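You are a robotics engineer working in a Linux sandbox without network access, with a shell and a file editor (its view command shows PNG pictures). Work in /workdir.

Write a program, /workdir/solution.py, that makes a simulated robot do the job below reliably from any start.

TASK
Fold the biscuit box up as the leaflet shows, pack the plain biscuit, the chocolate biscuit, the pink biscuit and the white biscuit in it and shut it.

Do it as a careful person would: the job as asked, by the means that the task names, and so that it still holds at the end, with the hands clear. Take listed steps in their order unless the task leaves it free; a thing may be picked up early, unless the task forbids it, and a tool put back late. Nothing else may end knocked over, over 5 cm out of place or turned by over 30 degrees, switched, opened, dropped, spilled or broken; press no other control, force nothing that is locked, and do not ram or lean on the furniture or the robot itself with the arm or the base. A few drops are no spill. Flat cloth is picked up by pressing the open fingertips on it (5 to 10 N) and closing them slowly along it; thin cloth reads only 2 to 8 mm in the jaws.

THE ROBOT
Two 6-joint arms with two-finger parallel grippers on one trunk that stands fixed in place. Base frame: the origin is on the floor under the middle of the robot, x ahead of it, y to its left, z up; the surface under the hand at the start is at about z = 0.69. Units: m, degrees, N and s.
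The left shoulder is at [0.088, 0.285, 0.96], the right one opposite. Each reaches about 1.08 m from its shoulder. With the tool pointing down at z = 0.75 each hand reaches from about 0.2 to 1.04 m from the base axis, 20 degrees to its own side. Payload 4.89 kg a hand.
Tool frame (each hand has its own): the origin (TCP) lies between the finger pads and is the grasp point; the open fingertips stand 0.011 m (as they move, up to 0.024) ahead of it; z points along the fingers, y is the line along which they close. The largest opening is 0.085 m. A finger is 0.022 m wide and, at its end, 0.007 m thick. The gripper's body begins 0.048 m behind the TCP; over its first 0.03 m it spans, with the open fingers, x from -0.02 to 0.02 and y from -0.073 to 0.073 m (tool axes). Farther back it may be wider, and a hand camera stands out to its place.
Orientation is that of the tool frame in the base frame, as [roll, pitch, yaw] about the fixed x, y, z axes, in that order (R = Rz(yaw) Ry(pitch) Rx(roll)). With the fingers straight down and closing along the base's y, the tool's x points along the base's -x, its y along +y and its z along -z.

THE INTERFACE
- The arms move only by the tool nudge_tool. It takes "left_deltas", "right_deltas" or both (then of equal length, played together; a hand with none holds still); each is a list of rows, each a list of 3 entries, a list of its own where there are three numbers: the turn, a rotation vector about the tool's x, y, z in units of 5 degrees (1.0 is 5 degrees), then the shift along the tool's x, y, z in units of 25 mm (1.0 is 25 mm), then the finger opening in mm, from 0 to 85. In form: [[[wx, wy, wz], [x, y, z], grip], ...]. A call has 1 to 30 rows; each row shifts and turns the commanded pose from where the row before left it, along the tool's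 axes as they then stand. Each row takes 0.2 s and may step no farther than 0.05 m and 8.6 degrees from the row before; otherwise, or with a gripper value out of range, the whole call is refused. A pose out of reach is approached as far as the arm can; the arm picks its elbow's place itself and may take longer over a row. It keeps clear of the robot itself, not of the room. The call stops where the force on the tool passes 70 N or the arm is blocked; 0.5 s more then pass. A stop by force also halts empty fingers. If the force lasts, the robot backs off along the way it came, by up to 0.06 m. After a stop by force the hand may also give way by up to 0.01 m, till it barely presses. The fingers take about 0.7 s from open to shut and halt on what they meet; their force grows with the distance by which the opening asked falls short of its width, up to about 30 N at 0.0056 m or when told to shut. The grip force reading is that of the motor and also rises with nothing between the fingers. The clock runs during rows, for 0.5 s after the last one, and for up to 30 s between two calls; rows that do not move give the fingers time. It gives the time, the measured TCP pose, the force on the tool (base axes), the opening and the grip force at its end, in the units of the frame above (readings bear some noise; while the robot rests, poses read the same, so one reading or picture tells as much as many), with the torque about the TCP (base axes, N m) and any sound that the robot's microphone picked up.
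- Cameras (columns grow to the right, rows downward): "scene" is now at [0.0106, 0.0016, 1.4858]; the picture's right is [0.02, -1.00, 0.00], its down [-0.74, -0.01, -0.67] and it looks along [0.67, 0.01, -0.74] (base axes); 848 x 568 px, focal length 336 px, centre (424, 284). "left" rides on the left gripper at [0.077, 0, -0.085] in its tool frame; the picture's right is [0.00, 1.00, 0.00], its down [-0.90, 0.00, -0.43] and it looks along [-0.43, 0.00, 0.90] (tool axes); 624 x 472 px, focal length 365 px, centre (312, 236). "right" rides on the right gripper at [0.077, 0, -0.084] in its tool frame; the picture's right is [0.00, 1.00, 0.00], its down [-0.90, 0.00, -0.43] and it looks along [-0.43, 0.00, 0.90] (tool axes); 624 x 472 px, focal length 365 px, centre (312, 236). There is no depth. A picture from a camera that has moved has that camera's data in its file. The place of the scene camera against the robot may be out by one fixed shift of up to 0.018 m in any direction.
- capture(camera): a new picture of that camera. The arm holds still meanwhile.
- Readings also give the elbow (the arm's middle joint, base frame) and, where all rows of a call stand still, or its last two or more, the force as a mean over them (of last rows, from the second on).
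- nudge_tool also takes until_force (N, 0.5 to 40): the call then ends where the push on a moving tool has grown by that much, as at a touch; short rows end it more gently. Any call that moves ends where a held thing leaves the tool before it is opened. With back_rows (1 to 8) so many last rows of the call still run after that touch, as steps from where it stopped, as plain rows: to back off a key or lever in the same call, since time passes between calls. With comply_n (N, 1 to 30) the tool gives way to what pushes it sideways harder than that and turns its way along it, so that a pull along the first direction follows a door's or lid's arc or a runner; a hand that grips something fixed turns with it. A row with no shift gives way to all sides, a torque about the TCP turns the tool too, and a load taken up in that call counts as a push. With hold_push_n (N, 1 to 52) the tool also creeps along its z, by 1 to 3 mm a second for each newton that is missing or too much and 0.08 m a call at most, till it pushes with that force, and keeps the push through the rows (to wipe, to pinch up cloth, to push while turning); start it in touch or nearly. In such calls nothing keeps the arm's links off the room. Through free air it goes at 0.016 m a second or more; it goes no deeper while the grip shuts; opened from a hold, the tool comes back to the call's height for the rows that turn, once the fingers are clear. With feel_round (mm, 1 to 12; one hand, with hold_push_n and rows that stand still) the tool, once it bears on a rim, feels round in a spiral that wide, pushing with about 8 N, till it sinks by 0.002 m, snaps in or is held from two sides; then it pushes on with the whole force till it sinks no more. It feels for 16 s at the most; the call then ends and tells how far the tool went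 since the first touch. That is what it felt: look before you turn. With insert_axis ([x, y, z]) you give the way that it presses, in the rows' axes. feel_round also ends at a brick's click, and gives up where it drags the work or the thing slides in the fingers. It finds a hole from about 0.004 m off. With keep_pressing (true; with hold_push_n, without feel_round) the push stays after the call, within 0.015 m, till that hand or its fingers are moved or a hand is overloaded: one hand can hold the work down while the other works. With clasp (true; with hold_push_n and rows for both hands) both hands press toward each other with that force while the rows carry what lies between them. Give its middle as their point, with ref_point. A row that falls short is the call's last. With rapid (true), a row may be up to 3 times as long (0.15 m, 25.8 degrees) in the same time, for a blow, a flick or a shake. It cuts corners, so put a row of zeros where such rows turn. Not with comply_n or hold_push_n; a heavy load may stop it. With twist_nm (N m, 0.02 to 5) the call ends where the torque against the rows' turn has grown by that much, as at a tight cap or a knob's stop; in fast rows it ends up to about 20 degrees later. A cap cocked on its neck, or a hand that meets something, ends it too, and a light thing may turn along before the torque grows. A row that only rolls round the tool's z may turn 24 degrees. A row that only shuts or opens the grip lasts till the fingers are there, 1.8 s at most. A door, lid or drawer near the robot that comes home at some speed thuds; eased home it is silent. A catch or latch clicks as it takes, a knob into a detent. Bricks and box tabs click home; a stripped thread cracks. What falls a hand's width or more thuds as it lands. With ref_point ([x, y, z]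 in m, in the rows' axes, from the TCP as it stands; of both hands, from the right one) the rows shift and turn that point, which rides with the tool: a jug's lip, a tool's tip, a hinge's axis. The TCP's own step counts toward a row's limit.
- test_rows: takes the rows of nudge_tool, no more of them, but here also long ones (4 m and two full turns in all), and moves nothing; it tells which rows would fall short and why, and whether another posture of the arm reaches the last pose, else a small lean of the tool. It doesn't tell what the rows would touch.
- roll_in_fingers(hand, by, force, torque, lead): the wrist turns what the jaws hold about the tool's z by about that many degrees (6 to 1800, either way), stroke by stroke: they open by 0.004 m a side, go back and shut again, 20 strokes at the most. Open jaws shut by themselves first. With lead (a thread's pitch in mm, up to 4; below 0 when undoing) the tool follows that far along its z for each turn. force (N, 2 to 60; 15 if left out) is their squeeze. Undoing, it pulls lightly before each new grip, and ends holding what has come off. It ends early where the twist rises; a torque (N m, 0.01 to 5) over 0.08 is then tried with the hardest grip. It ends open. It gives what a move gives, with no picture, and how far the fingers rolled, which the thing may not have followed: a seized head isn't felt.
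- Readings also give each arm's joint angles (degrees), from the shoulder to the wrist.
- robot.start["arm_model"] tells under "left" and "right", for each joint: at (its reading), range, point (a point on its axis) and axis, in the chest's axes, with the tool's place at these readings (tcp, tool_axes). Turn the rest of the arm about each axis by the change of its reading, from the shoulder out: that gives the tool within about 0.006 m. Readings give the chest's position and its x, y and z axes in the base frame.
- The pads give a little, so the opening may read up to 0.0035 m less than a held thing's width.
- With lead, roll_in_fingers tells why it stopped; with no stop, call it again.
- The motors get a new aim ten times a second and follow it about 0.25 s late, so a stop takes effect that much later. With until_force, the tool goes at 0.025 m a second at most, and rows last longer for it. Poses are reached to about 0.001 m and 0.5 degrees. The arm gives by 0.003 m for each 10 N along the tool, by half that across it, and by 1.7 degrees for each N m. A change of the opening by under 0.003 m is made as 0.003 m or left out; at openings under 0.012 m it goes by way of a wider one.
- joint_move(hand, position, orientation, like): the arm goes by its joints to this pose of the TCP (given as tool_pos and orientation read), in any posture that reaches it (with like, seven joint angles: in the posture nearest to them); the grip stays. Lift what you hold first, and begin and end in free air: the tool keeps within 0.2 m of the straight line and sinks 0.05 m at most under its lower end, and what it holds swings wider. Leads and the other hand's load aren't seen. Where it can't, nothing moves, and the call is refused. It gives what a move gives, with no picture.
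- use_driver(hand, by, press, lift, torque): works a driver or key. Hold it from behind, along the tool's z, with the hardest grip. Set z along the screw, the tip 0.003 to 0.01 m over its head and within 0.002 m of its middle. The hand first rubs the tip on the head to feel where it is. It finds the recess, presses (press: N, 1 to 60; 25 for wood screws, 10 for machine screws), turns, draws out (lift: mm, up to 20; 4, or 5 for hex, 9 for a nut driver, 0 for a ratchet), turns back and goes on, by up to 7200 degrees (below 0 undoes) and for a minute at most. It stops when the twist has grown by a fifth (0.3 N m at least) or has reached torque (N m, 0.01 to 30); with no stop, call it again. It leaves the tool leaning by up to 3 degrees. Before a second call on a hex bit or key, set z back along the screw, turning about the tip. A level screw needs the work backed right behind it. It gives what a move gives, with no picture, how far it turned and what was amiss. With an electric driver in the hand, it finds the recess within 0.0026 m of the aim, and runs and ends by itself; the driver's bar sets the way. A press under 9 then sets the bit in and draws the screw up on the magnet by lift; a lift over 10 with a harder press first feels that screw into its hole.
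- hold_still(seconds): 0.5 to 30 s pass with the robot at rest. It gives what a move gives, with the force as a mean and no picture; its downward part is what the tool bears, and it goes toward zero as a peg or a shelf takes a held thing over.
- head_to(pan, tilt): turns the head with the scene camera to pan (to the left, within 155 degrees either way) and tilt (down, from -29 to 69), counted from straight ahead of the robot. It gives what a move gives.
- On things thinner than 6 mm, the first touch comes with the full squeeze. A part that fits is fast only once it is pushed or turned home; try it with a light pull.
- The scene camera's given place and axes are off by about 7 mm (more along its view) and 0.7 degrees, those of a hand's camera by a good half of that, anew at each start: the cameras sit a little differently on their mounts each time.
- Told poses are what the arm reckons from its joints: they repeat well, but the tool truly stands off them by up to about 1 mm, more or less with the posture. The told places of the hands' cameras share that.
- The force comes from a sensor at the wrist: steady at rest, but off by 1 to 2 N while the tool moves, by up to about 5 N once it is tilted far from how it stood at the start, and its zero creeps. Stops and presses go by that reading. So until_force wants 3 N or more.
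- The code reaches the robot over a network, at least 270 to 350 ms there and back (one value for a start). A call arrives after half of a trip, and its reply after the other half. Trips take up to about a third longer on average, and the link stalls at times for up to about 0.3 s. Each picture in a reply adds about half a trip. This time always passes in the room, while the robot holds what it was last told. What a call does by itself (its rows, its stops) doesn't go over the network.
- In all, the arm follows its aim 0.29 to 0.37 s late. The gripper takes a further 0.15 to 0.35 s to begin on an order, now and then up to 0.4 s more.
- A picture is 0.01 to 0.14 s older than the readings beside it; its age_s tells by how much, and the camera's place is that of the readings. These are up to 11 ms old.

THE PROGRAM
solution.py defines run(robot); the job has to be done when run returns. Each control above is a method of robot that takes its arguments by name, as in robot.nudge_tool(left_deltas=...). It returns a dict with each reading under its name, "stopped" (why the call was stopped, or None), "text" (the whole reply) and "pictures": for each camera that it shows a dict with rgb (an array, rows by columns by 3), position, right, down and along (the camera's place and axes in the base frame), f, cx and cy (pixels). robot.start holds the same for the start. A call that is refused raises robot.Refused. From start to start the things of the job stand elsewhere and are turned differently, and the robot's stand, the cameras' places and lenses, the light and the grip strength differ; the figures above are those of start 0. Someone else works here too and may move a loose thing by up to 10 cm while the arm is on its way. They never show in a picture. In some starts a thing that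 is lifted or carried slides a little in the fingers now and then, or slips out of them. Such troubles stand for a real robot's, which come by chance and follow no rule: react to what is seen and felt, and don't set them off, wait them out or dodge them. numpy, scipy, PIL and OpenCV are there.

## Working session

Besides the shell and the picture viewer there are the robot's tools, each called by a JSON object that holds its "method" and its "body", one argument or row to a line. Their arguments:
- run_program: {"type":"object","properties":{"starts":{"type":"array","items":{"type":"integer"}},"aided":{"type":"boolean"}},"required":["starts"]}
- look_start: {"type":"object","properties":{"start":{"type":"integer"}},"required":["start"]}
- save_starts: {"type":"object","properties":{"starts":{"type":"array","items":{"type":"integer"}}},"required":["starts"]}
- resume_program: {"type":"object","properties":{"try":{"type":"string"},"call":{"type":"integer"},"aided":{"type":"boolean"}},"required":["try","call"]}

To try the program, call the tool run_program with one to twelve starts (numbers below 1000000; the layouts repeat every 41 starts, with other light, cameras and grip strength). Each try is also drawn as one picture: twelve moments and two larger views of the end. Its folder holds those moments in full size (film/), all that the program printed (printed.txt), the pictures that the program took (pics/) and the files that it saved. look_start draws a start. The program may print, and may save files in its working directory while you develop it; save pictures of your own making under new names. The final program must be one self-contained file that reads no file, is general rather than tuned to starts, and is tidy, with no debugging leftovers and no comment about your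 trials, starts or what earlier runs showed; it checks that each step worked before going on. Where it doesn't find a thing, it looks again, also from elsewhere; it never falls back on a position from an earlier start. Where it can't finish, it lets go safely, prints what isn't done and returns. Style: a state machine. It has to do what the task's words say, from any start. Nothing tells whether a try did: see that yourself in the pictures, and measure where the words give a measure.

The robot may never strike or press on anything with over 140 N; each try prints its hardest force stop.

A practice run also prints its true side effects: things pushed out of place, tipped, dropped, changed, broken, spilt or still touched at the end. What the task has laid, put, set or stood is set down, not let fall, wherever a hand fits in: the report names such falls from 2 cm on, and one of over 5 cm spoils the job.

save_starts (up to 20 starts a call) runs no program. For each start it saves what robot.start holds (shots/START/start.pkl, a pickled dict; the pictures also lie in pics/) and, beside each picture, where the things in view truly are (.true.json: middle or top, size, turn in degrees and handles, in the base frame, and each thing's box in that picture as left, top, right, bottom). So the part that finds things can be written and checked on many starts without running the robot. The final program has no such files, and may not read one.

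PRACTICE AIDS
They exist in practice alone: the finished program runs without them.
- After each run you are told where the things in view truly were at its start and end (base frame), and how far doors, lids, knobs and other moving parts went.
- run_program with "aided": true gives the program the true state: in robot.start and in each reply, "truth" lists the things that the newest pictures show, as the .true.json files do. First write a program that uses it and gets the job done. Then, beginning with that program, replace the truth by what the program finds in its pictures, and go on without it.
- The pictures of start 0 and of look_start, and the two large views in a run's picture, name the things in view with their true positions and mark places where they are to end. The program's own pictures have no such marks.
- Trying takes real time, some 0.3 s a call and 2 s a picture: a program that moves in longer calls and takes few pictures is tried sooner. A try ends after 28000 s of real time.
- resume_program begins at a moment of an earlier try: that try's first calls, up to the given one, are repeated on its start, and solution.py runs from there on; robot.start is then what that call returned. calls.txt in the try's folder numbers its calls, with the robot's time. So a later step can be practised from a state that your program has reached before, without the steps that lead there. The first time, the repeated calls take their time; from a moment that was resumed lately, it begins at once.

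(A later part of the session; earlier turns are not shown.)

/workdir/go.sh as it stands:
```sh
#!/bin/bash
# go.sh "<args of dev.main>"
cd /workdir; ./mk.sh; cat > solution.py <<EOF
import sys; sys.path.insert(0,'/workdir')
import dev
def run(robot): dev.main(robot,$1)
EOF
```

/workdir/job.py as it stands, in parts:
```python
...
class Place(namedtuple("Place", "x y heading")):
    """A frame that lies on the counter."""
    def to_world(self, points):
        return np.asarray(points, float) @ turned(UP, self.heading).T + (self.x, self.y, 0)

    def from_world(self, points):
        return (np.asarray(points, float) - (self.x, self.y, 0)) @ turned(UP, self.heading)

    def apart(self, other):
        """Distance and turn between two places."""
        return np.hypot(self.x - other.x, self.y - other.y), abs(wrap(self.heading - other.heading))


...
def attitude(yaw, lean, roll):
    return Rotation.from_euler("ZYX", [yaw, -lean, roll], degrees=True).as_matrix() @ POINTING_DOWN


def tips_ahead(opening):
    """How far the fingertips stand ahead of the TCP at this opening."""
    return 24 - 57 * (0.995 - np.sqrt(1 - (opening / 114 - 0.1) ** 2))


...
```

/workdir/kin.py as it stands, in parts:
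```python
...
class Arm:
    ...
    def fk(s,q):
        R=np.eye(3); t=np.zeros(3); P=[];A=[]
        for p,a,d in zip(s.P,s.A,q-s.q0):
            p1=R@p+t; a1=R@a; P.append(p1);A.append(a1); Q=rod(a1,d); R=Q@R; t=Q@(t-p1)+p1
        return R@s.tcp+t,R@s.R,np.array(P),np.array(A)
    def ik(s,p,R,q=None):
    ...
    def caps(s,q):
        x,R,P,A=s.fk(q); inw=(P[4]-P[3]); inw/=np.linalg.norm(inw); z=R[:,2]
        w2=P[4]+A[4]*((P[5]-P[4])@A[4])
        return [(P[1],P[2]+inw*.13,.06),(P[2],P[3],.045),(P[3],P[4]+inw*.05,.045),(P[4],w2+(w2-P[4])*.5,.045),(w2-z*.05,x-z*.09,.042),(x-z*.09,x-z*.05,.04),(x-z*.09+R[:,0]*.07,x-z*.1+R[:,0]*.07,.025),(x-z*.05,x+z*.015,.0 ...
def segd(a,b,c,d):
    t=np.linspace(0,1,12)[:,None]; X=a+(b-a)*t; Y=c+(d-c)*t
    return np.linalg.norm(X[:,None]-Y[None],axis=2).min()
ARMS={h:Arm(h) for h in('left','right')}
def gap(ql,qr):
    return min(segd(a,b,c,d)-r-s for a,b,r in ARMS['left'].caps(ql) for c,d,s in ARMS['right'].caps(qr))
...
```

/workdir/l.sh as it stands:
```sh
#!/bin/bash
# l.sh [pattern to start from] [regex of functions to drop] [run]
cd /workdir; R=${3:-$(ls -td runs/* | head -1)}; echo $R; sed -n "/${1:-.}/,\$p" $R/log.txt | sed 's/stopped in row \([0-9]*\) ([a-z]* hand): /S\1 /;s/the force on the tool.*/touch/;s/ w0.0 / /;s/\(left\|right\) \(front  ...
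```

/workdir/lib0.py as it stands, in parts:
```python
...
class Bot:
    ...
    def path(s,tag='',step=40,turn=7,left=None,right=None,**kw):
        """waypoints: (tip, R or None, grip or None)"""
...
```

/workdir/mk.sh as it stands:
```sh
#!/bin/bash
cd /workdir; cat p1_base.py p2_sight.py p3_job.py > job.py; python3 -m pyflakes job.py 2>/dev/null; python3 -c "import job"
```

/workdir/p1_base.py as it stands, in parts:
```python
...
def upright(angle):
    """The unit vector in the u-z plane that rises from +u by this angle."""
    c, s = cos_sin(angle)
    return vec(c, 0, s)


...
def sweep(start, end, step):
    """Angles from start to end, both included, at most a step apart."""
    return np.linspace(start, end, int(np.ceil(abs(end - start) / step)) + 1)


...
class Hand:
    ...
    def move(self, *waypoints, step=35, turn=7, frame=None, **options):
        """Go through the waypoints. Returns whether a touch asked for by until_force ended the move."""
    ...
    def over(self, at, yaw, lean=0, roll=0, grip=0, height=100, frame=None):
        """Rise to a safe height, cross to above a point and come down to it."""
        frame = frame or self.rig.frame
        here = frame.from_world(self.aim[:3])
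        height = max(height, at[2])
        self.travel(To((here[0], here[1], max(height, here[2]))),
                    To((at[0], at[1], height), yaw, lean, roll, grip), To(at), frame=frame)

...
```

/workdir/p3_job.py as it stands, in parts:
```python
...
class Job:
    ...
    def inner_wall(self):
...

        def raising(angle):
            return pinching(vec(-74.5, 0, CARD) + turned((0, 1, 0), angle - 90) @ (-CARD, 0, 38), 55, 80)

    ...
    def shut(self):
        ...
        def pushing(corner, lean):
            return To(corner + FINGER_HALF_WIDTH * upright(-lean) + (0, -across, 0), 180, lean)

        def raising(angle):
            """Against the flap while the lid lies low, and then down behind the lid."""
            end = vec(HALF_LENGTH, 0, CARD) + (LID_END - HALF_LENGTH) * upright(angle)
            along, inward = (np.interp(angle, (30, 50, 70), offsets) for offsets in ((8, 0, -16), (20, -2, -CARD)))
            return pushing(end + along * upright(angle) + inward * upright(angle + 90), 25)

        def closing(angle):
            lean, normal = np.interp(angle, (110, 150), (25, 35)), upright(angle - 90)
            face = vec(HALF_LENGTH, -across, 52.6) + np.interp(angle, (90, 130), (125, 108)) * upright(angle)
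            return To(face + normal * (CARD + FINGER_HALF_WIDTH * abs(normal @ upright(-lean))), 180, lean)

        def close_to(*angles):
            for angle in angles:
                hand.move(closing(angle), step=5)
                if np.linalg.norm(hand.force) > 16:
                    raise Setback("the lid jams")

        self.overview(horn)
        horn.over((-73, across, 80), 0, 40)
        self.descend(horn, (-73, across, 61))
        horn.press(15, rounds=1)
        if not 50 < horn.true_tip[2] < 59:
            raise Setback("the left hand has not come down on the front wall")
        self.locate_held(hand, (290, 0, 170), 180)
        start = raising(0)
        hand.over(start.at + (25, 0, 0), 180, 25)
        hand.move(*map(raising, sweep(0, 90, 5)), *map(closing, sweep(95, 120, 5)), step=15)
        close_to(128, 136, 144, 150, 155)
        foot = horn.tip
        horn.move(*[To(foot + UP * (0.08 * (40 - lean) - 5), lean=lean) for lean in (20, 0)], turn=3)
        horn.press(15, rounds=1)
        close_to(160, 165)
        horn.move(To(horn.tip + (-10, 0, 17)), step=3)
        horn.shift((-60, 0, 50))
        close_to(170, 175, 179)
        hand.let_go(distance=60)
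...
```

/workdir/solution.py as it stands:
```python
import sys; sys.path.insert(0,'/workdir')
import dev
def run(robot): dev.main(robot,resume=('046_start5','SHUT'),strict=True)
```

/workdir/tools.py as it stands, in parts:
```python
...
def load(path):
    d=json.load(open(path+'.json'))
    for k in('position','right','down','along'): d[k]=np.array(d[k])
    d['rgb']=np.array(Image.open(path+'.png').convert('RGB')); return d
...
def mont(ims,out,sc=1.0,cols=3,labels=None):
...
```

{"method": "resume_program", "body": {
  "try": "046_start5",
  "call": 391,
  "aided": true
}}

```text
start 5: the program ran to its end; ended at 1061 s after 24 calls; force stops 0; side effects: box lid is still touched; picture: runs/047_start5/film.png
truly, at the start (base frame, m): biscuit box middle [0.647, -0.064, 0.691], turned -111.0 degrees; plain biscuit middle [0.643, 0.148, 0.708], turned -15.0 degrees; biscuit box inside top [0.648, -0.065, 0.693], turned -111.0 degrees; chocolate biscuit middle [0.664, 0.231, 0.708], turned 35.0 degrees; pink biscuit middle [0.554, 0.174, 0.708], turned 85.0 degrees; white biscuit middle [0.575, 0.256, 0.708], turned 135.0 degrees; biscuit tray middle [0.61, 0.202, 0.694], turned 75.0 degrees; biscuit box right side middle [0.607, -0.169, 0.691], turned to -0.0 degrees (shut 90.0, open 0.0); biscuit box right back ear middle [0.702, -0.205, 0.691], turned to 0.0 degrees (shut 90.0, open 0.0); biscuit box back wall middle [0.742, -0.1, 0.691], turned to -0.0 degrees (shut 90.0, open 0.0); biscuit box left front ear middle [0.59, 0.077, 0.691], turned to -0.0 degrees (shut 90.0, open 0.0); biscuit box right front ear middle [0.511, -0.132, 0.691], turned to -0.0 degrees (shut 90.0, open 0.0); biscuit box right lid wing middle [0.8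, -0.231, 0.691], turned to 0.0 degrees (shut 90.0, open 0.0); biscuit box front wall middle [0.551, -0.028, 0.691], turned to -0.0 degrees (shut 90.0, open 0.0); biscuit box lid middle [0.833, -0.135, 0.691], turned to 0.0 degrees (shut 90.0, open 0.0); box leaflet middle [0.864, 0.302, 0.823], turned -89.0 degrees
truly, at the end (base frame, m): biscuit box middle [0.624, -0.075, 0.691], turned 178.0 degrees; plain biscuit middle [0.674, -0.083, 0.707], turned -18.0 degrees; biscuit box inside top [0.624, -0.077, 0.693], turned 178.0 degrees; chocolate biscuit middle [0.588, -0.031, 0.707], turned 14.0 degrees; pink biscuit middle [0.576, -0.081, 0.707], turned 68.0 degrees; white biscuit middle [0.658, -0.034, 0.707], turned 136.0 degrees; biscuit box lid flap middle [0.626, -0.028, 0.755], turned to 56.4 degrees (shut 90.0, open 0.0); biscuit box lid middle [0.623, -0.113, 0.75], turned to 112.1 degrees (shut 90.0, open 0.0); biscuit box right lid wing middle [0.56, -0.107, 0.747], turned to 167.7 degrees (shut 90.0, open 0.0); biscuit box wall top middle [0.627, -0.002, 0.743], turned to 87.4 degrees (shut 90.0, open 0.0); biscuit box inner wall middle [0.627, -0.005, 0.718], turned to 92.8 degrees (shut 90.0, open 0.0); biscuit box front wall middle [0.627, 0.001, 0.717], turned to 89.5 degrees (shut 90.0, open 0.0); biscuit box right side middle [0.538, -0.072, 0.717], turned to 89.3 degrees (shut 90.0, open 0.0); biscuit box right front ear middle [0.57, 0.0, 0.717], turned to 89.6 degrees (shut 90.0, open 0.0); biscuit box left lid wing middle [0.686, -0.111, 0.747], turned to 166.4 degrees (shut 90.0, open 0.0); biscuit box right back ear middle [0.557, -0.127, 0.717], turned to 132.3 degrees (shut 90.0, open 0.0)
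truly, parts that move: biscuit box right side turns from 90 (shut) to 0 (open) degrees: -0 at the start, -0 to 89.3 on the way, 89.3 at the end; biscuit box right back ear turns from 90 (shut) to 0 (open) degrees: 0 at the start, 0 to 132.3 on the way, 132.3 at the end; biscuit box back wall turns from 90 (shut) to 0 (open) degrees: -0 at the start, -0 to 3.6 on the way, 3.6 at the end; biscuit box left front ear turns from 90 (shut) to 0 (open) degrees: -0 at the start, -0 to -0 on the way, -0 at the end; biscuit box right front ear turns from 90 (shut) to 0 (open) degrees: -0 at the start, -0 to 90.8 on the way, 89.6 at the end; biscuit box right lid wing turns from 90 (shut) to 0 (open) degrees: 0 at the start, 0 to 167.8 on the way, 167.7 at the end; biscuit box front wall turns from 90 (shut) to 0 (open) degrees: -0 at the start, -0 to 90.6 on the way, 89.5 at the end; biscuit box lid turns from 90 (shut) to 0 (open) degrees: 0 at the start, 0 to 112.2 on the way, 112.1 at the end
```

```bash
cd /workdir && ./l.sh . 'pinch' | cut -c1-170 | tail -50
```

```text
runs/047_start5
== SHUT after call 391 t=0 RS=89 RF=90 RB=88 LS=90 LB=83 LF=90 BW=2 IW=92 WT=87 FW=90 LID=2 FL=56 LW=92 RW=93
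#392 park:815 R(359.3,-147.4,229.6) F(0.3,0.3,-1.3) box(624,-75,1,-92,0) pla(31,39,17,0) cho(-29,-34,17,0) pin(30,-33,17,0) 
   fit left err (1.3,-0.3,-0.3) 138 0.80 0.3 back wall=3 flap=57 left wing=91 lid=1 right wing=91 
#395 shut:1259 L(-72.9,19.7,80.1) F(2.8,-0.8,-1.4)  
#396 shut:1260 L(-73.0,19.8,60.6) F(2.7,-0.8,-1.5)  
#397 shut:1261 L(-74.3,20.9,54.5) F(-0.5,-2.4,13.5)  
   fit right err (0.9,-0.3,-0.3) 115 0.97 1.0 back wall=4 flap=57 left wing=94 lid=2 right wing=94 
#400 shut:1266 R(314.5,-20.5,16.3) F(-0.7,-0.3,-1.6)  
#401 shut:1267 R(119.7,-20.0,172.0) F(1.4,-0.8,0.6) FL=66 LID=61 
#402 shut:1267 R(28.0,-19.5,155.5) F(0.8,-0.1,5.3) pla(7,47,17,0) cho(-42,-39,17,0) pin(9,-47,17,0) whi(-43,31,17,0) FL=56 LID=83 RW=111 LW=109 
#403 shut:1268 R(14.4,-19.2,142.0) F(1.0,0.8,0.4) LID=92 RW=126 LW=123 RB=130 
#404 shut:1268 R(2.4,-19.3,129.8) F(0.6,-0.6,-0.5) LID=97 RW=133 LW=130 
#405 shut:1268 R(-8.2,-19.6,117.5) F(1.0,0.4,0.3) LID=101 RW=140 LW=137 
#406 shut:1268 R(-13.9,-19.6,109.1) F(0.7,0.7,0.6) LID=104 RW=146 LW=144 
#407 shut:1268 R(-18.3,-19.4,101.8) F(-0.4,1.0,2.0) LID=107 RW=152 LW=150 
#408 shut:1270 L(-74.8,21.8,53.4) F(-6.0,-1.4,17.1)  
#409 shut:1271 L(-74.8,21.8,53.4) F(-7.2,-0.5,13.9)  
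#410 shut:1272 R(-23.2,-19.8,93.9) F(1.8,-1.5,0.7) LID=109 RW=159 LW=156 
#411 shut:1272 R(-26.4,-19.8,86.3) F(-0.0,0.3,2.3) LID=112 RW=166 LW=164 
#412 shut:1273 L(-83.9,20.3,63.2) F(0.1,-0.4,-0.8)  
#413 shut:1274 L(-143.9,20.8,112.9) F(0.8,-0.2,-0.4)  
#414 shut:1275 R(-27.8,-19.9,83.2) F(3.8,-3.9,16.0) LW=166 
!! SETBACK the lid jams
#415  scene pin(8,-49,17,0) RB=132 
== END 415 t=1060 RS=89 RF=90 RB=132 LS=90 LB=83 LF=90 BW=2 IW=92 WT=87 FW=90 LID=112 FL=56 LW=166 RW=166
```

```bash
cd /workdir && python3 - <<'EOF'
s=open('p3_job.py').read()
old=s[s.index("        def raising(angle):\n            \"\"\"Against the flap"):s.index("        def closing(angle):")]
new='''        def under_flap(angle):
            return pushing(vec(HALF_LENGTH, 0, CARD) + (210 + angle / 20) * upright(angle + 5), 30)

        def behind_lid(angle):
            end = vec(HALF_LENGTH, 0, CARD) + (LID_END - HALF_LENGTH) * upright(angle) + CARD * upright(angle - 90)
            return pushing(end - 16 * upright(max(angle, 65)), 25)

'''
s=s.replace(old,new)
old=s[s.index("        start = raising(0)"):s.index("        close_to(128")]
new='''        start = under_flap(-1)
        hand.over(start.at + (35, 0, 0), 180, 30)
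        hand.move(*map(under_flap, sweep(-1, 60, 4)), *map(under_flap, sweep(60, 12, 6)), step=15)
        hand.move(*map(behind_lid, sweep(15, 90, 5)), step=15)
        hand.move(*map(closing, sweep(95, 120, 5)), step=15)
'''
s=s.replace(old,new)
open('p3_job.py','w').write(s)
EOF
./go.sh "resume=('046_start5','SHUT'),strict=True"
```

```text
(no output)
```

{"method": "resume_program", "body": {
  "try": "046_start5",
  "call": 391,
  "aided": true
}}

```text
start 5: the program ran to its end; ended at 1087 s after 33 calls; force stops 0; side effects: none; picture: runs/048_start5/film.png
truly, at the start (base frame, m): biscuit box middle [0.647, -0.064, 0.691], turned -111.0 degrees; plain biscuit middle [0.643, 0.148, 0.708], turned -15.0 degrees; biscuit box inside top [0.648, -0.065, 0.693], turned -111.0 degrees; chocolate biscuit middle [0.664, 0.231, 0.708], turned 35.0 degrees; pink biscuit middle [0.554, 0.174, 0.708], turned 85.0 degrees; white biscuit middle [0.575, 0.256, 0.708], turned 135.0 degrees; biscuit tray middle [0.61, 0.202, 0.694], turned 75.0 degrees; biscuit box right side middle [0.607, -0.169, 0.691], turned to -0.0 degrees (shut 90.0, open 0.0); biscuit box right back ear middle [0.702, -0.205, 0.691], turned to 0.0 degrees (shut 90.0, open 0.0); biscuit box back wall middle [0.742, -0.1, 0.691], turned to -0.0 degrees (shut 90.0, open 0.0); biscuit box left front ear middle [0.59, 0.077, 0.691], turned to -0.0 degrees (shut 90.0, open 0.0); biscuit box right front ear middle [0.511, -0.132, 0.691], turned to -0.0 degrees (shut 90.0, open 0.0); biscuit box right lid wing middle [0.8, -0.231, 0.691], turned to 0.0 degrees (shut 90.0, open 0.0); biscuit box front wall middle [0.551, -0.028, 0.691], turned to -0.0 degrees (shut 90.0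, open 0.0); biscuit box lid middle [0.833, -0.135, 0.691], turned to 0.0 degrees (shut 90.0, open 0.0); box leaflet middle [0.864, 0.302, 0.823], turned -89.0 degrees
truly, at the end (base frame, m): biscuit box middle [0.624, -0.076, 0.691], turned 178.0 degrees; plain biscuit middle [0.659, -0.11, 0.707], turned -25.0 degrees; biscuit box inside top [0.624, -0.078, 0.693], turned 178.0 degrees; chocolate biscuit middle [0.589, -0.047, 0.707], turned 26.0 degrees; pink biscuit middle [0.586, -0.106, 0.707], turned 72.0 degrees; white biscuit middle [0.657, -0.052, 0.707], turned 120.0 degrees; biscuit tray middle [0.61, 0.202, 0.694], turned 75.0 degrees; biscuit box right back ear middle [0.563, -0.147, 0.717], turned to 89.4 degrees (shut 90.0, open 0.0); biscuit box back wall middle [0.621, -0.154, 0.717], turned to 87.5 degrees (shut 90.0, open 0.0); biscuit box left back ear middle [0.679, -0.152, 0.717], turned to 89.4 degrees (shut 90.0, open 0.0); biscuit box right lid wing middle [0.543, -0.076, 0.724], turned to 92.6 degrees (shut 90.0, open 0.0); biscuit box right side middle [0.538, -0.072, 0.717], turned to 89.2 degrees (shut 90.0, open 0.0); floured tray middle [0.715, -0.685, 0.707], turned -90.0 degrees; biscuit box lid middle [0.624, -0.083, 0.744], turned to 91.6 degrees (shut 90.0, open 0.0); box leaflet middle [0.864, 0.302, 0.823], turned -89.0 degrees
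truly, parts that move: biscuit box right side turns from 90 (shut) to 0 (open) degrees: -0 at the start, -0 to 89.2 on the way, 89.2 at the end; biscuit box right back ear turns from 90 (shut) to 0 (open) degrees: 0 at the start, 0 to 89.4 on the way, 89.4 at the end; biscuit box back wall turns from 90 (shut) to 0 (open) degrees: -0 at the start, -0 to 90.5 on the way, 87.5 at the end; biscuit box left front ear turns from 90 (shut) to 0 (open) degrees: -0 at the start, -0 to -0 on the way, -0 at the end; biscuit box right front ear turns from 90 (shut) to 0 (open) degrees: -0 at the start, -0 to 90.8 on the way, 89.6 at the end; biscuit box right lid wing turns from 90 (shut) to 0 (open) degrees: 0 at the start, 0 to 92.9 on the way, 92.6 at the end; biscuit box front wall turns from 90 (shut) to 0 (open) degrees: -0 at the start, -0 to 90.6 on the way, 89.4 at the end; biscuit box lid turns from 90 (shut) to 0 (open) degrees: 0 at the start, 0 to 91.6 on the way, 91.6 at the end
The biscuits are packed and the box is shut.
```

```bash
cd /workdir && ./l.sh . 'pinch' | cut -c1-170 | tail -50
```

```text
runs/048_start5
== SHUT after call 391 t=0 RS=89 RF=90 RB=88 LS=90 LB=83 LF=90 BW=2 IW=92 WT=87 FW=90 LID=2 FL=56 LW=92 RW=93
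#392 park:815 R(359.7,-147.2,229.6) F(-0.2,0.2,-1.1) box(624,-75,1,-92,0) pla(31,39,17,0) cho(-29,-34,17,0) pin(30,-33,17,0) 
   fit left err (1.4,-0.3,-0.3) 134 0.79 0.3 back wall=3 flap=57 left wing=91 lid=1 right wing=91 
#395 shut:1260 L(-73.3,19.4,80.2) F(2.8,-0.7,-1.5)  
#396 shut:1261 L(-73.3,19.1,60.8) F(2.8,-0.9,-1.0)  
#397 shut:1262 L(-74.9,20.7,53.9) F(-2.3,-4.7,16.3)  
   fit right err (1.1,-0.8,-0.3) 119 0.98 1.0 back wall=3 flap=57 left wing=94 lid=3 right wing=94 
#400 shut:1267 R(330.9,-19.9,10.4) F(0.3,-0.5,-1.4)  
#401 shut:1268 R(259.4,-20.3,116.9) F(0.4,-0.5,-1.5) FL=62 LID=7 
#402 shut:1268 R(287.7,-20.1,57.1) F(-0.4,-0.6,-1.3) FL=56 LID=5 
#403 shut:1269 R(111.5,-20.5,172.5) F(0.8,-0.8,-2.0) LID=13 
#404 shut:1269 R(88.2,-20.5,173.8) F(0.3,-0.6,-1.3)  
#405 shut:1270 R(27.1,-20.4,153.0) F(1.0,0.2,-0.3) LID=29 
#406 shut:1271 R(14.5,-20.3,140.9) F(0.1,-1.0,-0.8) LID=37 BW=90 
#407 shut:1271 R(1.5,-20.1,129.3) F(0.8,-1.2,-1.5) LID=46 
#408 shut:1271 R(-9.4,-20.5,117.0) F(0.4,-0.3,-1.2) LID=54 
#409 shut:1271 R(-15.6,-20.4,108.3) F(0.2,-1.3,-0.6) LID=60 
#410 shut:1271 R(-19.7,-20.0,100.7) F(-0.3,-0.3,0.8) LID=65 
#411 shut:1273 L(-76.1,21.7,53.2) F(-9.2,-2.5,17.7) FL=101 
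#412 shut:1274 L(-76.1,21.8,53.3) F(-7.6,-1.0,13.8)  
#413 shut:1275 R(-23.9,-19.9,93.9) F(0.5,1.0,0.4) LID=70 
#414 shut:1275 R(-26.7,-20.0,85.3) F(1.5,0.2,0.0) LID=76 
#415 shut:1276 L(-83.9,19.4,62.3) F(0.1,-0.3,-1.1) FL=96 
#416 shut:1277 L(-144.8,19.9,112.5) F(0.3,-0.8,-0.2) LID=78 BW=88 
#417 shut:1278 R(-28.8,-19.5,77.6) F(0.5,0.7,0.5) LID=83 FL=93 
#418 shut:1278 R(-30.4,-20.0,69.4) F(0.8,-0.6,-0.4) LID=88 FL=91 
#419 shut:1278 R(-31.8,-19.8,62.2) F(0.3,-0.5,-0.6) LID=92 FL=88 
#420 shut:1279 R(3.0,-20.1,110.9) F(-0.5,-0.3,-2.4)  
#422 locate:744 R(60.0,0.7,170.2) F(-0.2,-0.1,-0.9) LB=89 
   fit right err (0.2,1.0,-0.8) 111 0.97 0.6 back wall=88 lid=90 
== END 424 t=1087 RS=89 RF=90 RB=88 LS=90 LB=89 LF=90 BW=88 IW=92 WT=87 FW=90 LID=92 FL=88 LW=92 RW=93
The biscuits are packed and the box is shut.
```

View /workdir/runs/048_start5/film.png

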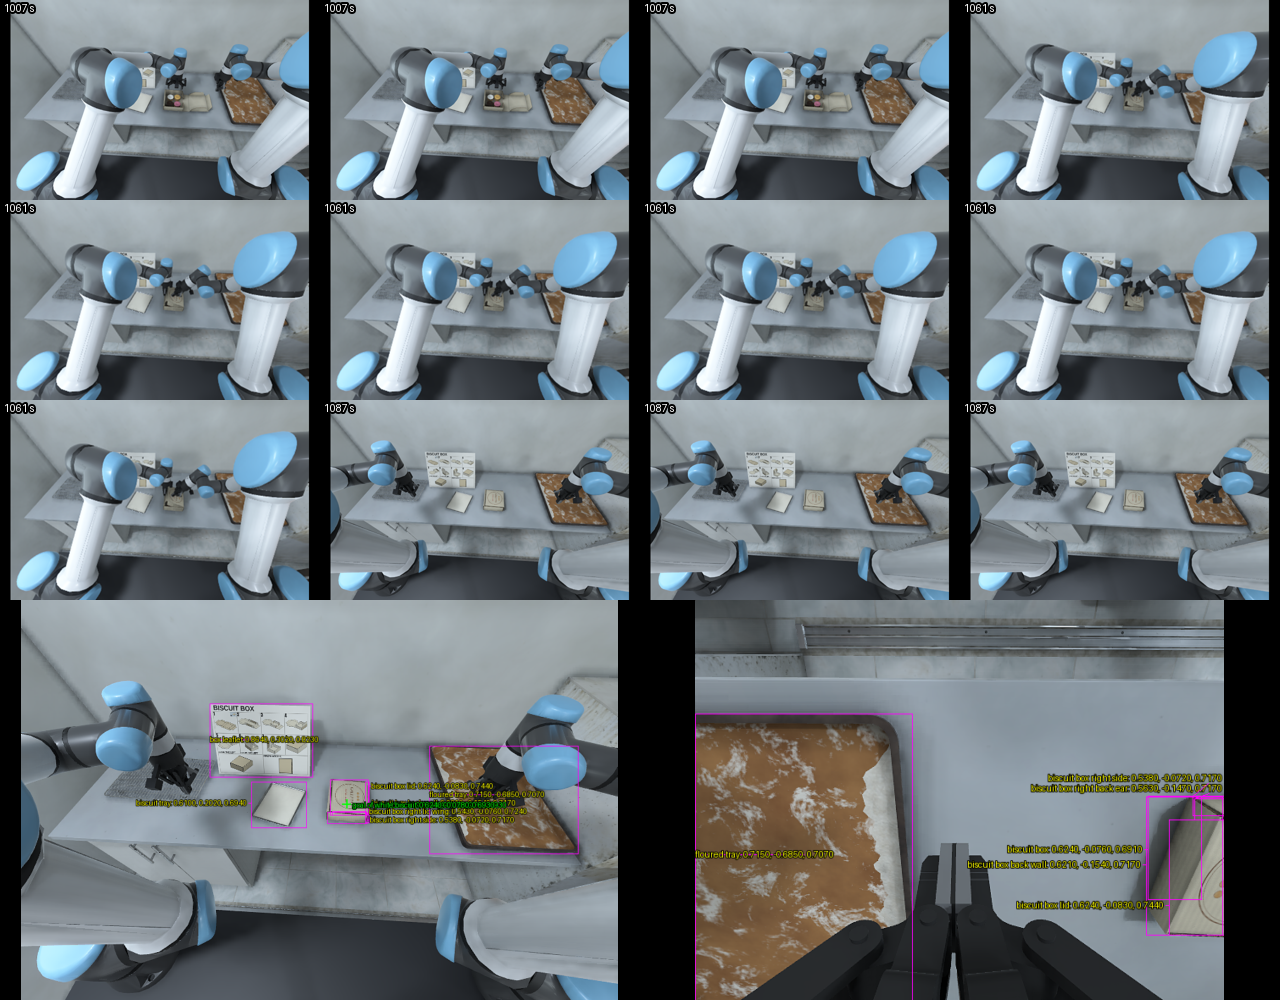

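```bash
cd /workdir; cp job.py w/job_048.py; python3 -c "
from tools import *
fs=sorted(glob.glob('runs/048_start5/pics/*right.png'))
mont([Image.open(f).convert('RGB').rotate(180) for f in fs[-2:]],'w/a.png',1,3)"
```

```text
(no output)
```

View /workdir/w/a.png

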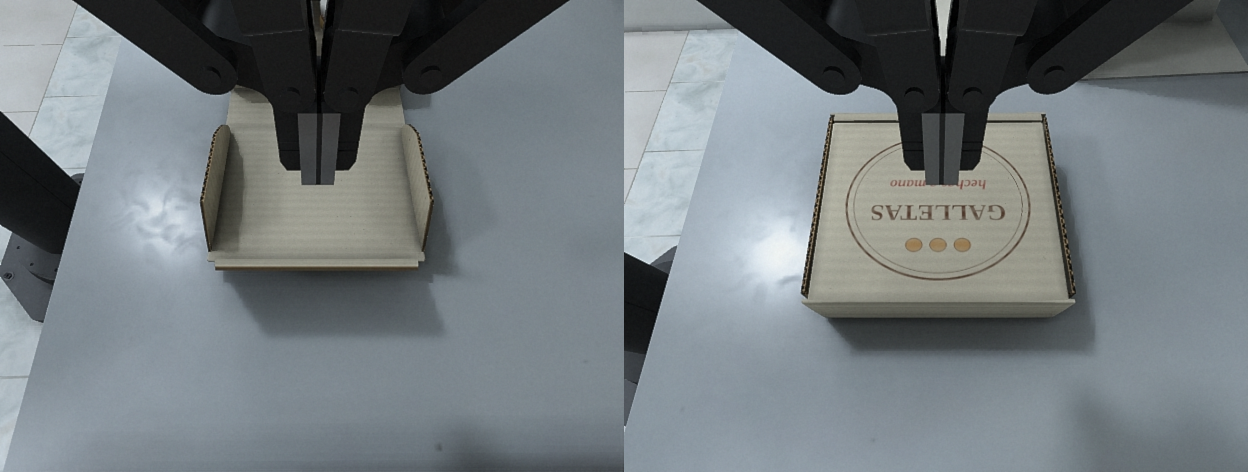

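```bash
cd /workdir && cat > w/replay.py <<'EOF'
import sys; sys.path.insert(0,'/workdir')
from kin import *
import job as J
run,ref=sys.argv[1],int(sys.argv[2])
P=pickle.load(open(f'runs/{run}/poses.pkl','rb')); S=pickle.load(open('w/stations.pkl','rb'))
REF=[J.Place(*p) for p in S[ref][:3]]
def q_of(h,aim,q0):
    R=J.attitude(*aim[3:6]); p=(aim[:3]+J.COUNTER-R[:,2]*J.tips_ahead(aim[6]))/1000
    a=ARMS[h]; q,e=a.ik(p,R,q0)
    d=np.degrees(q); m=np.minimum(d-a.rng[:,0],a.rng[:,1]-d); m[5]=99
    return q,(-e*1000 if e>1e-3 else m.min()),d
keep=[];last=None
for st,wh,fr,aims in P:
    key=np.r_[aims[0][:6],aims[1][:6]]
    if last is None or np.abs(key-last).max()>12: keep.append((st,wh,J.Place(*fr),aims)); last=key
print(len(P),len(keep))
for s in (map(int,sys.argv[3:]) if len(sys.argv)>3 else range(40)):
    T=[J.Place(*p) for p in S[s][:3]]; bad={}; worst=[99,99,999,999]
    for st,wh,fr,aims in keep:
        if wh.split(':')[0] in('pick','seek_biscuit'): continue
        k=int(np.argmin([fr.apart(r)[0]+3*fr.apart(r)[1] for r in REF])); Q=[]
        for i,(h,aim) in enumerate(zip(('left','right'),aims)):
            aim=aim.copy()
            if np.linalg.norm(aim[:3]-(460,(430,-430)[i],230))>20 and aim[2]<260:
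                aim[:3]=T[k].to_world(fr.from_world(aim[:3])); aim[3]+=T[k].heading-fr.heading
            q,m,d=q_of(h,aim,None); Q.append(q); worst[i]=min(worst[i],m)
            if m<6 or d[2]<14: bad.setdefault(f'{st}/{wh} {h[0]} j{m:.0f} e{d[2]:.0f}'[:60],0)
        g=gap(*Q)*1000; worst[2]=min(worst[2],g)
        if g<33: bad[f'{st}/{wh} g{g:.0f}']=0
    print(s,'L%.0f R%.0f g%.0f'%tuple(worst[:3]),'; '.join(list(bad)[:5]),len(bad),flush=True)
EOF
time python3 w/replay.py 048_start5 5
```

```text
424 226
0 L-327 R18 g-17 SURVEY/park:775 l j-327 e20; FRONT_WALL/front_wall:1020 g2; FRONT_WALL/front_wall:1021 g-17; FRONT_WALL/front_wall:1024 g8; INNER_WALL/inner_wall:1051 g2 15
1 L-372 R17 g-18 SURVEY/park:775 l j-372 e1; FRONT_WALL/front_wall:1020 g2; FRONT_WALL/front_wall:1021 g-18; FRONT_WALL/front_wall:1024 g8; INNER_WALL/inner_wall:1051 g1 15
2 L-696 R19 g-39 SURVEY/park:775 l j-696 e1; FRONT_WALL/front_wall:1020 g-13; FRONT_WALL/front_wall:1021 g-23; FRONT_WALL/front_wall:1024 g-5; INNER_WALL/inner_wall:1051 g-16 15
3 L-257 R14 g-17 SURVEY/park:775 l j-257 e1; FRONT_WALL/front_wall:1020 g5; FRONT_WALL/front_wall:1021 g-17; FRONT_WALL/front_wall:1024 g11; INNER_WALL/inner_wall:1051 g5 14
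4 L-899 R12 g-16 SURVEY/park:775 l j-899 e30; FRONT_WALL/front_wall:1020 g7; FRONT_WALL/front_wall:1021 g-16; FRONT_WALL/front_wall:1024 g13; INNER_WALL/inner_wall:1051 g8 15
5 L-327 R18 g-17 SURVEY/park:775 l j-327 e20; FRONT_WALL/front_wall:1020 g2; FRONT_WALL/front_wall:1021 g-17; FRONT_WALL/front_wall:1024 g8; INNER_WALL/inner_wall:1051 g2 15
6 L-849 R16 g-15 SURVEY/park:775 l j-849 e17; FRONT_WALL/front_wall:1020 g5; FRONT_WALL/front_wall:1021 g-15; FRONT_WALL/front_wall:1024 g11; INNER_WALL/inner_wall:1051 g8 15
7 L-1048 R8 g-14 SURVEY/park:775 l j-1048 e30; ALIGN/calibrate:768 l j-109 e1; FRONT_WALL/front_wall:1020 g5; FRONT_WALL/front_wall:1021 g-14; FRONT_WALL/front_wall:1024 g12 16
8 L-557 R17 g-21 SURVEY/park:775 l j-557 e4; FRONT_WALL/front_wall:1020 g-4; FRONT_WALL/front_wall:1021 g-18; FRONT_WALL/front_wall:1024 g3; INNER_WALL/inner_wall:1051 g-5 15
9 L-486 R9 g-18 SURVEY/park:775 l j-486 e39; EARS/crease_ear:916 g26; EARS/crease_ear:919 g32; FRONT_WALL/front_wall:1020 g18; FRONT_WALL/front_wall:1021 g-18 17
10 L-313 R7 g-14 SURVEY/park:775 l j-313 e1; ALIGN/calibrate:768 l j-13 e1; EARS/crease_ear:916 g29; FRONT_WALL/front_wall:1020 g13; FRONT_WALL/front_wall:1021 g-14 17
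11 L-810 R5 g-13 SURVEY/park:775 l j-810 e1; ALIGN/calibrate:768 l j-162 e1; EARS/crease_ear:922 l j-89 e1; EARS/ears:979 l j-94 e1; EARS/crease_ear:916 g21 24
12 L-264 R9 g-20 SURVEY/park:775 l j-264 e1; EARS/crease_ear:916 g32; FRONT_WALL/front_wall:1020 g16; FRONT_WALL/front_wall:1021 g-20; FRONT_WALL/front_wall:1024 g28 16
13 L-260 R15 g-14 SURVEY/park:775 l j-260 e1; ALIGN/calibrate:768 l j-123 e1; FRONT_WALL/front_wall:1020 g7; FRONT_WALL/front_wall:1021 g-14; FRONT_WALL/front_wall:1024 g13 16
14 L-338 R-20 g-14 SURVEY/park:775 l j-338 e36; ALIGN/calibrate:768 l j-153 e1; EARS/crease_ear:916 g8; EARS/crease_ear:919 g30; EARS/crease_ear:922 g17 28
15 L-439 R13 g-15 SURVEY/park:775 l j-439 e1; FRONT_WALL/front_wall:1020 g7; FRONT_WALL/front_wall:1021 g-15; FRONT_WALL/front_wall:1024 g13; INNER_WALL/inner_wall:1051 g9 15
16 L-875 R6 g-15 SURVEY/park:775 l j-875 e30; EARS/crease_ear:916 g30; FRONT_WALL/front_wall:1020 g14; FRONT_WALL/front_wall:1021 g-15; FRONT_WALL/front_wall:1024 g20 16
17 L-571 R16 g-16 SURVEY/park:775 l j-571 e1; FRONT_WALL/front_wall:1020 g4; FRONT_WALL/front_wall:1021 g-16; FRONT_WALL/front_wall:1024 g10; INNER_WALL/inner_wall:1051 g5 15
18 L-327 R18 g-17 SURVEY/park:775 l j-327 e20; FRONT_WALL/front_wall:1020 g2; FRONT_WALL/front_wall:1021 g-17; FRONT_WALL/front_wall:1024 g8; INNER_WALL/inner_wall:1051 g2 15
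19 L-720 R11 g-24 SURVEY/park:775 l j-720 e1; FRONT_WALL/front_wall:1020 g-5; FRONT_WALL/front_wall:1021 g-19; FRONT_WALL/front_wall:1024 g2; INNER_WALL/inner_wall:1051 g-8 15
20 L-439 R13 g-15 SURVEY/park:775 l j-439 e1; FRONT_WALL/front_wall:1020 g7; FRONT_WALL/front_wall:1021 g-15; FRONT_WALL/front_wall:1024 g13; INNER_WALL/inner_wall:1051 g9 15
21 L-414 R18 g-18 SURVEY/park:775 l j-414 e1; FRONT_WALL/front_wall:1020 g0; FRONT_WALL/front_wall:1021 g-18; FRONT_WALL/front_wall:1024 g7; INNER_WALL/inner_wall:1051 g-1 15
22 L-1020 R8 g-20 SURVEY/park:775 l j-1020 e30; FRONT_WALL/front_wall:1020 g-2; FRONT_WALL/front_wall:1021 g-18; FRONT_WALL/front_wall:1024 g5; INNER_WALL/inner_wall:1051 g-4 15
23 L-447 R3 g-15 SURVEY/park:775 l j-447 e58; EARS/crease_ear:916 g27; FRONT_WALL/slip_under:1003 r j3 e161; FRONT_WALL/slip_under:1005 r j3 e161; FRONT_WALL/front_wall:1020 g17 18
24 L-266 R14 g-18 SURVEY/park:775 l j-266 e15; FRONT_WALL/front_wall:1020 g5; FRONT_WALL/front_wall:1021 g-18; FRONT_WALL/front_wall:1024 g11; INNER_WALL/inner_wall:1051 g4 15
25 L-1113 R22 g-36 SURVEY/park:775 l j-1113 e30; FRONT_WALL/front_wall:1020 g-15; FRONT_WALL/front_wall:1021 g-20; FRONT_WALL/front_wall:1024 g-7; INNER_WALL/inner_wall:1051 g-15 15
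26 L-580 R8 g-14 SURVEY/park:775 l j-580 e1; ALIGN/calibrate:768 l j-147 e1; FRONT_WALL/front_wall:1020 g6; FRONT_WALL/front_wall:1021 g-14; FRONT_WALL/front_wall:1024 g12 16
27 L-456 R12 g-15 SURVEY/park:775 l j-456 e1; FRONT_WALL/front_wall:1020 g9; FRONT_WALL/front_wall:1021 g-15; FRONT_WALL/front_wall:1024 g15; INNER_WALL/inner_wall:1051 g12 15
28 L-308 R8 g-14 SURVEY/park:775 l j-308 e16; ALIGN/calibrate:768 l j11 e13; EARS/crease_ear:916 g30; FRONT_WALL/front_wall:1020 g13; FRONT_WALL/front_wall:1021 g-14 17
29 L-834 R9 g-16 SURVEY/park:775 l j-834 e30; FRONT_WALL/front_wall:1020 g10; FRONT_WALL/front_wall:1021 g-16; FRONT_WALL/front_wall:1024 g16; INNER_WALL/inner_wall:1051 g12 15
30 L-691 R6 g-13 SURVEY/park:775 l j-691 e1; ALIGN/calibrate:768 l j-93 e1; EARS/crease_ear:922 l j5 e7; EARS/ears:979 l j4 e6; EARS/crease_ear:916 g24 20
31 L-537 R15 g-16 SURVEY/park:775 l j-537 e1; FRONT_WALL/front_wall:1020 g5; FRONT_WALL/front_wall:1021 g-16; FRONT_WALL/front_wall:1024 g11; INNER_WALL/inner_wall:1051 g6 14
32 L-848 R6 g-13 SURVEY/park:775 l j-848 e1; ALIGN/locate:721 l j8 e10; ALIGN/calibrate:768 l j-92 e1; EARS/crease_ear:916 l j3 e5; EARS/crease_ear:922 l j-128 e1 29
33 L-470 R15 g-16 SURVEY/park:775 l j-470 e2; FRONT_WALL/front_wall:1020 g11; FRONT_WALL/front_wall:1021 g-16; FRONT_WALL/front_wall:1024 g17; INNER_WALL/inner_wall:1051 g13 15
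34 L-283 R7 g-15 SURVEY/park:775 l j-283 e16; EARS/crease_ear:916 g24; EARS/crease_ear:919 g29; FRONT_WALL/front_wall:1020 g20; FRONT_WALL/front_wall:1021 g-15 17
35 L-1060 R8 g-16 SURVEY/park:775 l j-1060 e30; ALIGN/calibrate:768 l j-87 e1; FRONT_WALL/front_wall:1020 g-1; FRONT_WALL/front_wall:1021 g-16; FRONT_WALL/front_wall:1024 g6 16
36 L-937 R7 g-14 SURVEY/park:775 l j-937 e87; ALIGN/calibrate:768 l j-137 e1; EARS/crease_ear:916 g28; EARS/crease_ear:922 g28; EARS/crease_ear:916 g11 19
37 L-479 R14 g-20 SURVEY/park:775 l j-479 e40; FRONT_WALL/front_wall:1020 g10; FRONT_WALL/front_wall:1021 g-20; FRONT_WALL/front_wall:1024 g16; INNER_WALL/inner_wall:1051 g7 15
38 L-442 R11 g-15 SURVEY/park:775 l j-442 e1; FRONT_WALL/front_wall:1020 g9; FRONT_WALL/front_wall:1021 g-15; FRONT_WALL/front_wall:1024 g15; INNER_WALL/inner_wall:1051 g11 15
39 L-930 R7 g-14 SURVEY/park:775 l j-930 e30; ALIGN/calibrate:768 l j-118 e1; FRONT_WALL/front_wall:1020 g7; FRONT_WALL/front_wall:1021 g-14; FRONT_WALL/front_wall:1024 g13 17
real	1m1.823s
user	1m1.481s
sys	0m0.129s
```

```bash
cd /workdir && cat >> kin.py <<'EOF'

def geom(h):
    a=ARMS[h]; x,R,P,A=a.fk(a.q0); n=A[1]; z=R[:,2]
    w5=P[4]+A[4]*((P[5]-P[4])@A[4]); d6=(x-w5)@z
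    inp=lambda v:v-n*(v@n)
    return dict(base=P[0],d4=(w5-P[0])@n,d6=d6,d5=(w5-P[3])@A[4],sgn=np.sign(np.cross(n,z)@A[4]),L=np.linalg.norm(inp(P[2]-P[1]))+np.linalg.norm(inp(P[3]-P[2])),
      sh=P[1][2],ns=np.sign(np.cross([0,0,1],np.r_[(w5-P[0])[:2],0])@n))
G={h:geom(h) for h in ARMS}
def reach(h,p,R):
    """mm of reach that are left"""
    g=G[h]; z=R[:,2]; w5=p-z*g['d6']; d=(w5-g['base'])[:2]; r=np.linalg.norm(d)
    t=np.arctan2(d[1],d[0])-np.arcsin(np.clip(g['ns']*g['d4']/r,-1,1)); n=g['ns']*np.array([-np.sin(t),np.cos(t),0])
    a5=np.cross(n,z); a5*=g['sgn']/np.linalg.norm(a5); w4=w5-a5*g['d5']; v=w4-np.r_[g['base'][:2],g['sh']]; v-=n*(v@n)
    return (g['L']-np.linalg.norm(v))*1000
NAMES='upper fore wrist1 wrist2 tool palm cam fingers'.split()
def gaps(ql,qr):
    return sorted((round((segd(a,b,c,d)-r-s)*1000),NAMES[i],NAMES[j]) for i,(a,b,r) in enumerate(ARMS['left'].caps(ql)) for j,(c,d,s) in enumerate(ARMS['right'].caps(qr)))
EOF
cat > w/replay.py <<'EOF'
import sys; sys.path.insert(0,'/workdir')
from kin import *
import job as J
run,ref=sys.argv[1],int(sys.argv[2])
P=pickle.load(open(f'runs/{run}/poses.pkl','rb')); S=pickle.load(open('w/stations.pkl','rb'))
REF=[J.Place(*p) for p in S[ref][:3]]
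def q_of(h,aim):
    R=J.attitude(*aim[3:6]); p=(aim[:3]+J.COUNTER-R[:,2]*J.tips_ahead(aim[6]))/1000
    a=ARMS[h]; m=reach(h,p,R)
    if m<3: return None,m,99
    q,e=a.ik(p,R); d=np.degrees(q); j=np.minimum(d-a.rng[:,0],a.rng[:,1]-d)[:5]
    return (q if e<1e-3 else None),m,j.min()
keep=[];last=None
for st,wh,fr,aims in P[1:]:
    key=np.r_[aims[0][:6],aims[1][:6]]
    if last is None or np.abs(key-last).max()>12: keep.append((st,wh,J.Place(*fr),aims)); last=key
bad={}
for s in (map(int,sys.argv[3:]) if len(sys.argv)>3 else range(40)):
    T=[J.Place(*p) for p in S[s][:3]]
    for st,wh,fr,aims in keep:
        if wh.split(':')[0] in('pick','seek_biscuit'): continue
        k=int(np.argmin([fr.apart(r)[0]+3*fr.apart(r)[1] for r in REF])); Q=[]; loc=[]
        for i,(h,aim) in enumerate(zip(('left','right'),aims)):
            aim=aim.copy(); l=np.r_[fr.from_world(aim[:3]),aim[3]-fr.heading,aim[4:6]]; l=h[0]+'('+','.join('%.0f'%(5*round(x/5)) for x in l)+')'; loc.append(l)
            if np.linalg.norm(aim[:3]-(460,(430,-430)[i],230))>20 and aim[2]<260:
                aim[:3]=T[k].to_world(fr.from_world(aim[:3])); aim[3]+=T[k].heading-fr.heading
            q,m,j=q_of(h,aim); Q.append(q)
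            if m<8: bad.setdefault(f'reach {st} {l}',{})[s]=m
            if j<3: bad.setdefault(f'joint {st} {l}',{})[s]=j
        if Q[0] is not None and Q[1] is not None:
            g=gaps(*Q); arm=[x for x in g if not(x[1] in NAMES[4:] and x[2] in NAMES[4:])][0]
            if arm[0]<32: bad.setdefault(f'gap {st} {arm[1]}-{arm[2]} {loc[0]} {loc[1]}',{})[s]=arm[0]
for k,v in bad.items(): print(k,len(v),'ref',round(v.get(ref,99)),' '.join(f'{s}:{m:.0f}' for s,m in sorted(v.items(),key=lambda x:x[1])[:4]))
EOF
python3 -c "
from kin import *
print(G['left']['L'],gaps(np.radians([45.6,50.6,84.6,145.9,100.3,-46.1]),np.radians([0.6,70.2,27.1,97.2,89.8,1.6]))[:3])"; time python3 w/replay.py 048_start5 5
```

```text
0.8170072939788926 [(26, 'tool', 'upper'), (40, 'wrist2', 'upper'), (71, 'wrist1', 'upper')]
gap FRONT_WALL wrist1-tool l(25,85,15,-180,0,0) r(-85,0,95,90,0,0) 35 ref 2 25:-15 2:-13 19:-5 8:-4
gap FRONT_WALL wrist2-wrist2 l(30,85,15,-180,0,0) r(-35,0,35,90,0,0) 36 ref -17 12:-20 37:-20 19:-19 1:-18
gap FRONT_WALL wrist1-tool l(30,85,15,-180,0,0) r(-120,0,110,90,0,0) 38 ref 8 25:-7 2:-5 19:2 8:3
gap INNER_WALL wrist1-wrist2 l(30,85,15,-180,0,0) r(-60,0,35,90,0,-25) 38 ref 2 2:-16 25:-15 19:-8 8:-5
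gap INNER_WALL wrist1-wrist2 l(30,85,15,-180,0,0) r(-55,0,25,90,0,-15) 39 ref -12 2:-39 25:-36 19:-24 8:-21
gap INNER_WALL wrist2-wrist2 l(30,85,15,-180,0,0) r(-60,0,15,90,0,0) 39 ref -9 2:-19 19:-13 8:-11 21:-11
gap INNER_WALL wrist1-wrist2 l(25,85,15,-180,0,0) r(-75,0,15,90,0,0) 9 ref -2 2:-20 25:-20 19:-10 8:-8
gap INNER_WALL tool-wrist2 l(25,85,15,-180,0,0) r(-75,0,70,90,0,0) 34 ref 1 21:0 37:0 0:1 1:1
gap INNER_WALL tool-wrist2 l(25,85,15,-180,0,0) r(-70,0,60,90,0,0) 35 ref -1 21:-3 22:-3 1:-2 24:-2
gap INNER_WALL wrist1-tool l(25,85,10,-180,0,0) r(-75,0,95,90,0,0) 23 ref 2 25:-15 2:-13 19:-5 8:-4
gap INNER_WALL wrist2-wrist2 l(25,85,80,-180,0,0) r(-70,0,95,90,0,0) 34 ref -2 21:-4 1:-3 37:-3 0:-2
gap BACK_WALL wrist2-palm l(-75,0,20,90,0,0) r(45,0,220,90,0,0) 39 ref 22 11:13 14:13 7:14 19:14
gap INNER_WALL wrist2-wrist2 l(25,85,15,-180,0,0) r(-75,0,15,90,0,0) 31 ref 99 21:-5 37:-4 1:-3 24:-3
gap FRONT_WALL tool-wrist2 l(30,85,15,-180,0,0) r(-35,0,35,90,0,0) 2 ref 99 2:-23 25:-20
gap INNER_WALL wrist1-tool l(25,85,15,-180,0,0) r(-75,0,70,90,0,0) 6 ref 99 25:-15 2:-12 19:-5 8:-4
gap INNER_WALL wrist1-tool l(25,85,15,-180,0,0) r(-70,0,60,90,0,0) 5 ref 99 25:-16 2:-14 19:-6 8:-5
gap INNER_WALL wrist1-wrist2 l(25,85,80,-180,0,0) r(-70,0,95,90,0,0) 6 ref 99 2:-19 25:-19 19:-9 8:-7
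reach ALIGN l(20,-40,130,90,0,0) 12 ref 99 32:-53 11:-48 30:-36 14:-20
gap EARS wrist2-wrist1 l(0,15,5,-70,25,0) r(85,-80,30,0,0,0) 11 ref 99 14:2 36:11 11:21 32:21
gap FRONT_WALL tool-wrist2 l(25,85,15,-180,0,0) r(-85,0,95,90,0,0) 5 ref 99 12:16 9:18 34:20 36:26
gap INNER_WALL tool-wrist2 l(25,85,10,-180,0,0) r(-75,0,95,90,0,0) 17 ref 99 24:5 37:5 12:8 29:8
reach ALIGN l(-30,0,170,0,0,0) 2 ref 99 32:3 11:8
reach EARS l(85,80,30,0,0,0) 2 ref 99 32:0 11:6
reach EARS l(95,75,75,0,0,0) 3 ref 99 32:-15 11:-10 30:1
reach EARS l(100,75,75,0,0,0) 4 ref 99 32:-16 11:-10 30:1 26:7
gap EARS wrist2-wrist1 l(0,15,5,-70,25,0) r(55,-80,30,0,0,0) 6 ref 99 14:1 36:14 11:26 32:26
gap FRONT_WALL wrist1-wrist1 l(30,85,15,-180,0,0) r(-35,0,35,90,0,0) 2 ref 99 11:-13 32:-13
gap WINGS wrist2-palm l(185,-40,70,50,40,0) r(350,-165,230,90,0,0) 3 ref 99 11:5 14:26 39:27
gap WINGS wrist2-palm l(185,-40,10,50,40,0) r(350,-165,230,90,0,0) 1 ref 99 11:24
gap EARS wrist2-wrist1 l(-85,80,30,0,0,0) r(0,-15,5,70,25,0) 2 ref 99 14:8 36:28
gap EARS wrist2-wrist1 l(-55,80,30,0,0,0) r(0,-15,5,70,25,0) 1 ref 99 14:30
gap EARS tool-wrist1 l(-100,75,75,0,0,0) r(0,-15,5,70,25,0) 2 ref 99 14:17 36:28
gap EARS wrist2-wrist1 l(0,15,5,-70,25,0) r(100,-75,75,0,0,0) 2 ref 99 14:22 36:29
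gap EARS wrist2-wrist1 l(-15,45,45,-70,25,0) r(100,-75,75,0,0,0) 1 ref 99 14:28
joint FRONT_WALL r(-215,0,20,90,0,-35) 2 ref 99 14:-20 23:3
joint FRONT_WALL r(-175,0,20,90,0,-35) 1 ref 99 14:0
joint INNER_WALL r(-100,0,70,90,0,-55) 1 ref 99 14:-3
gap TURN wrist1-wrist1 l(-40,0,170,-360,0,0) r(-160,-275,230,0,0,0) 1 ref 99 14:31
gap TURN wrist1-wrist1 l(-40,0,170,0,0,0) r(-160,-275,230,0,0,0) 1 ref 99 14:31
gap INNER_WALL wrist1-wrist2 l(30,85,15,-180,0,0) r(-60,0,15,90,0,0) 1 ref 99 25:-16
reach FRONT_WALL l(30,85,25,-180,10,0) 1 ref 99 32:4
reach TURN l(-40,0,170,-360,0,0) 1 ref 99 32:8
reach TURN l(-40,0,170,0,0,0) 1 ref 99 32:8
reach PACK l(0,25,120,90,0,0) 1 ref 99 32:6
reach PACK l(0,25,130,90,0,0) 1 ref 99 32:7
reach SHUT l(0,25,135,90,0,0) 1 ref 99 32:5
real	1m6.740s
user	1m6.216s
sys	0m0.113s
```

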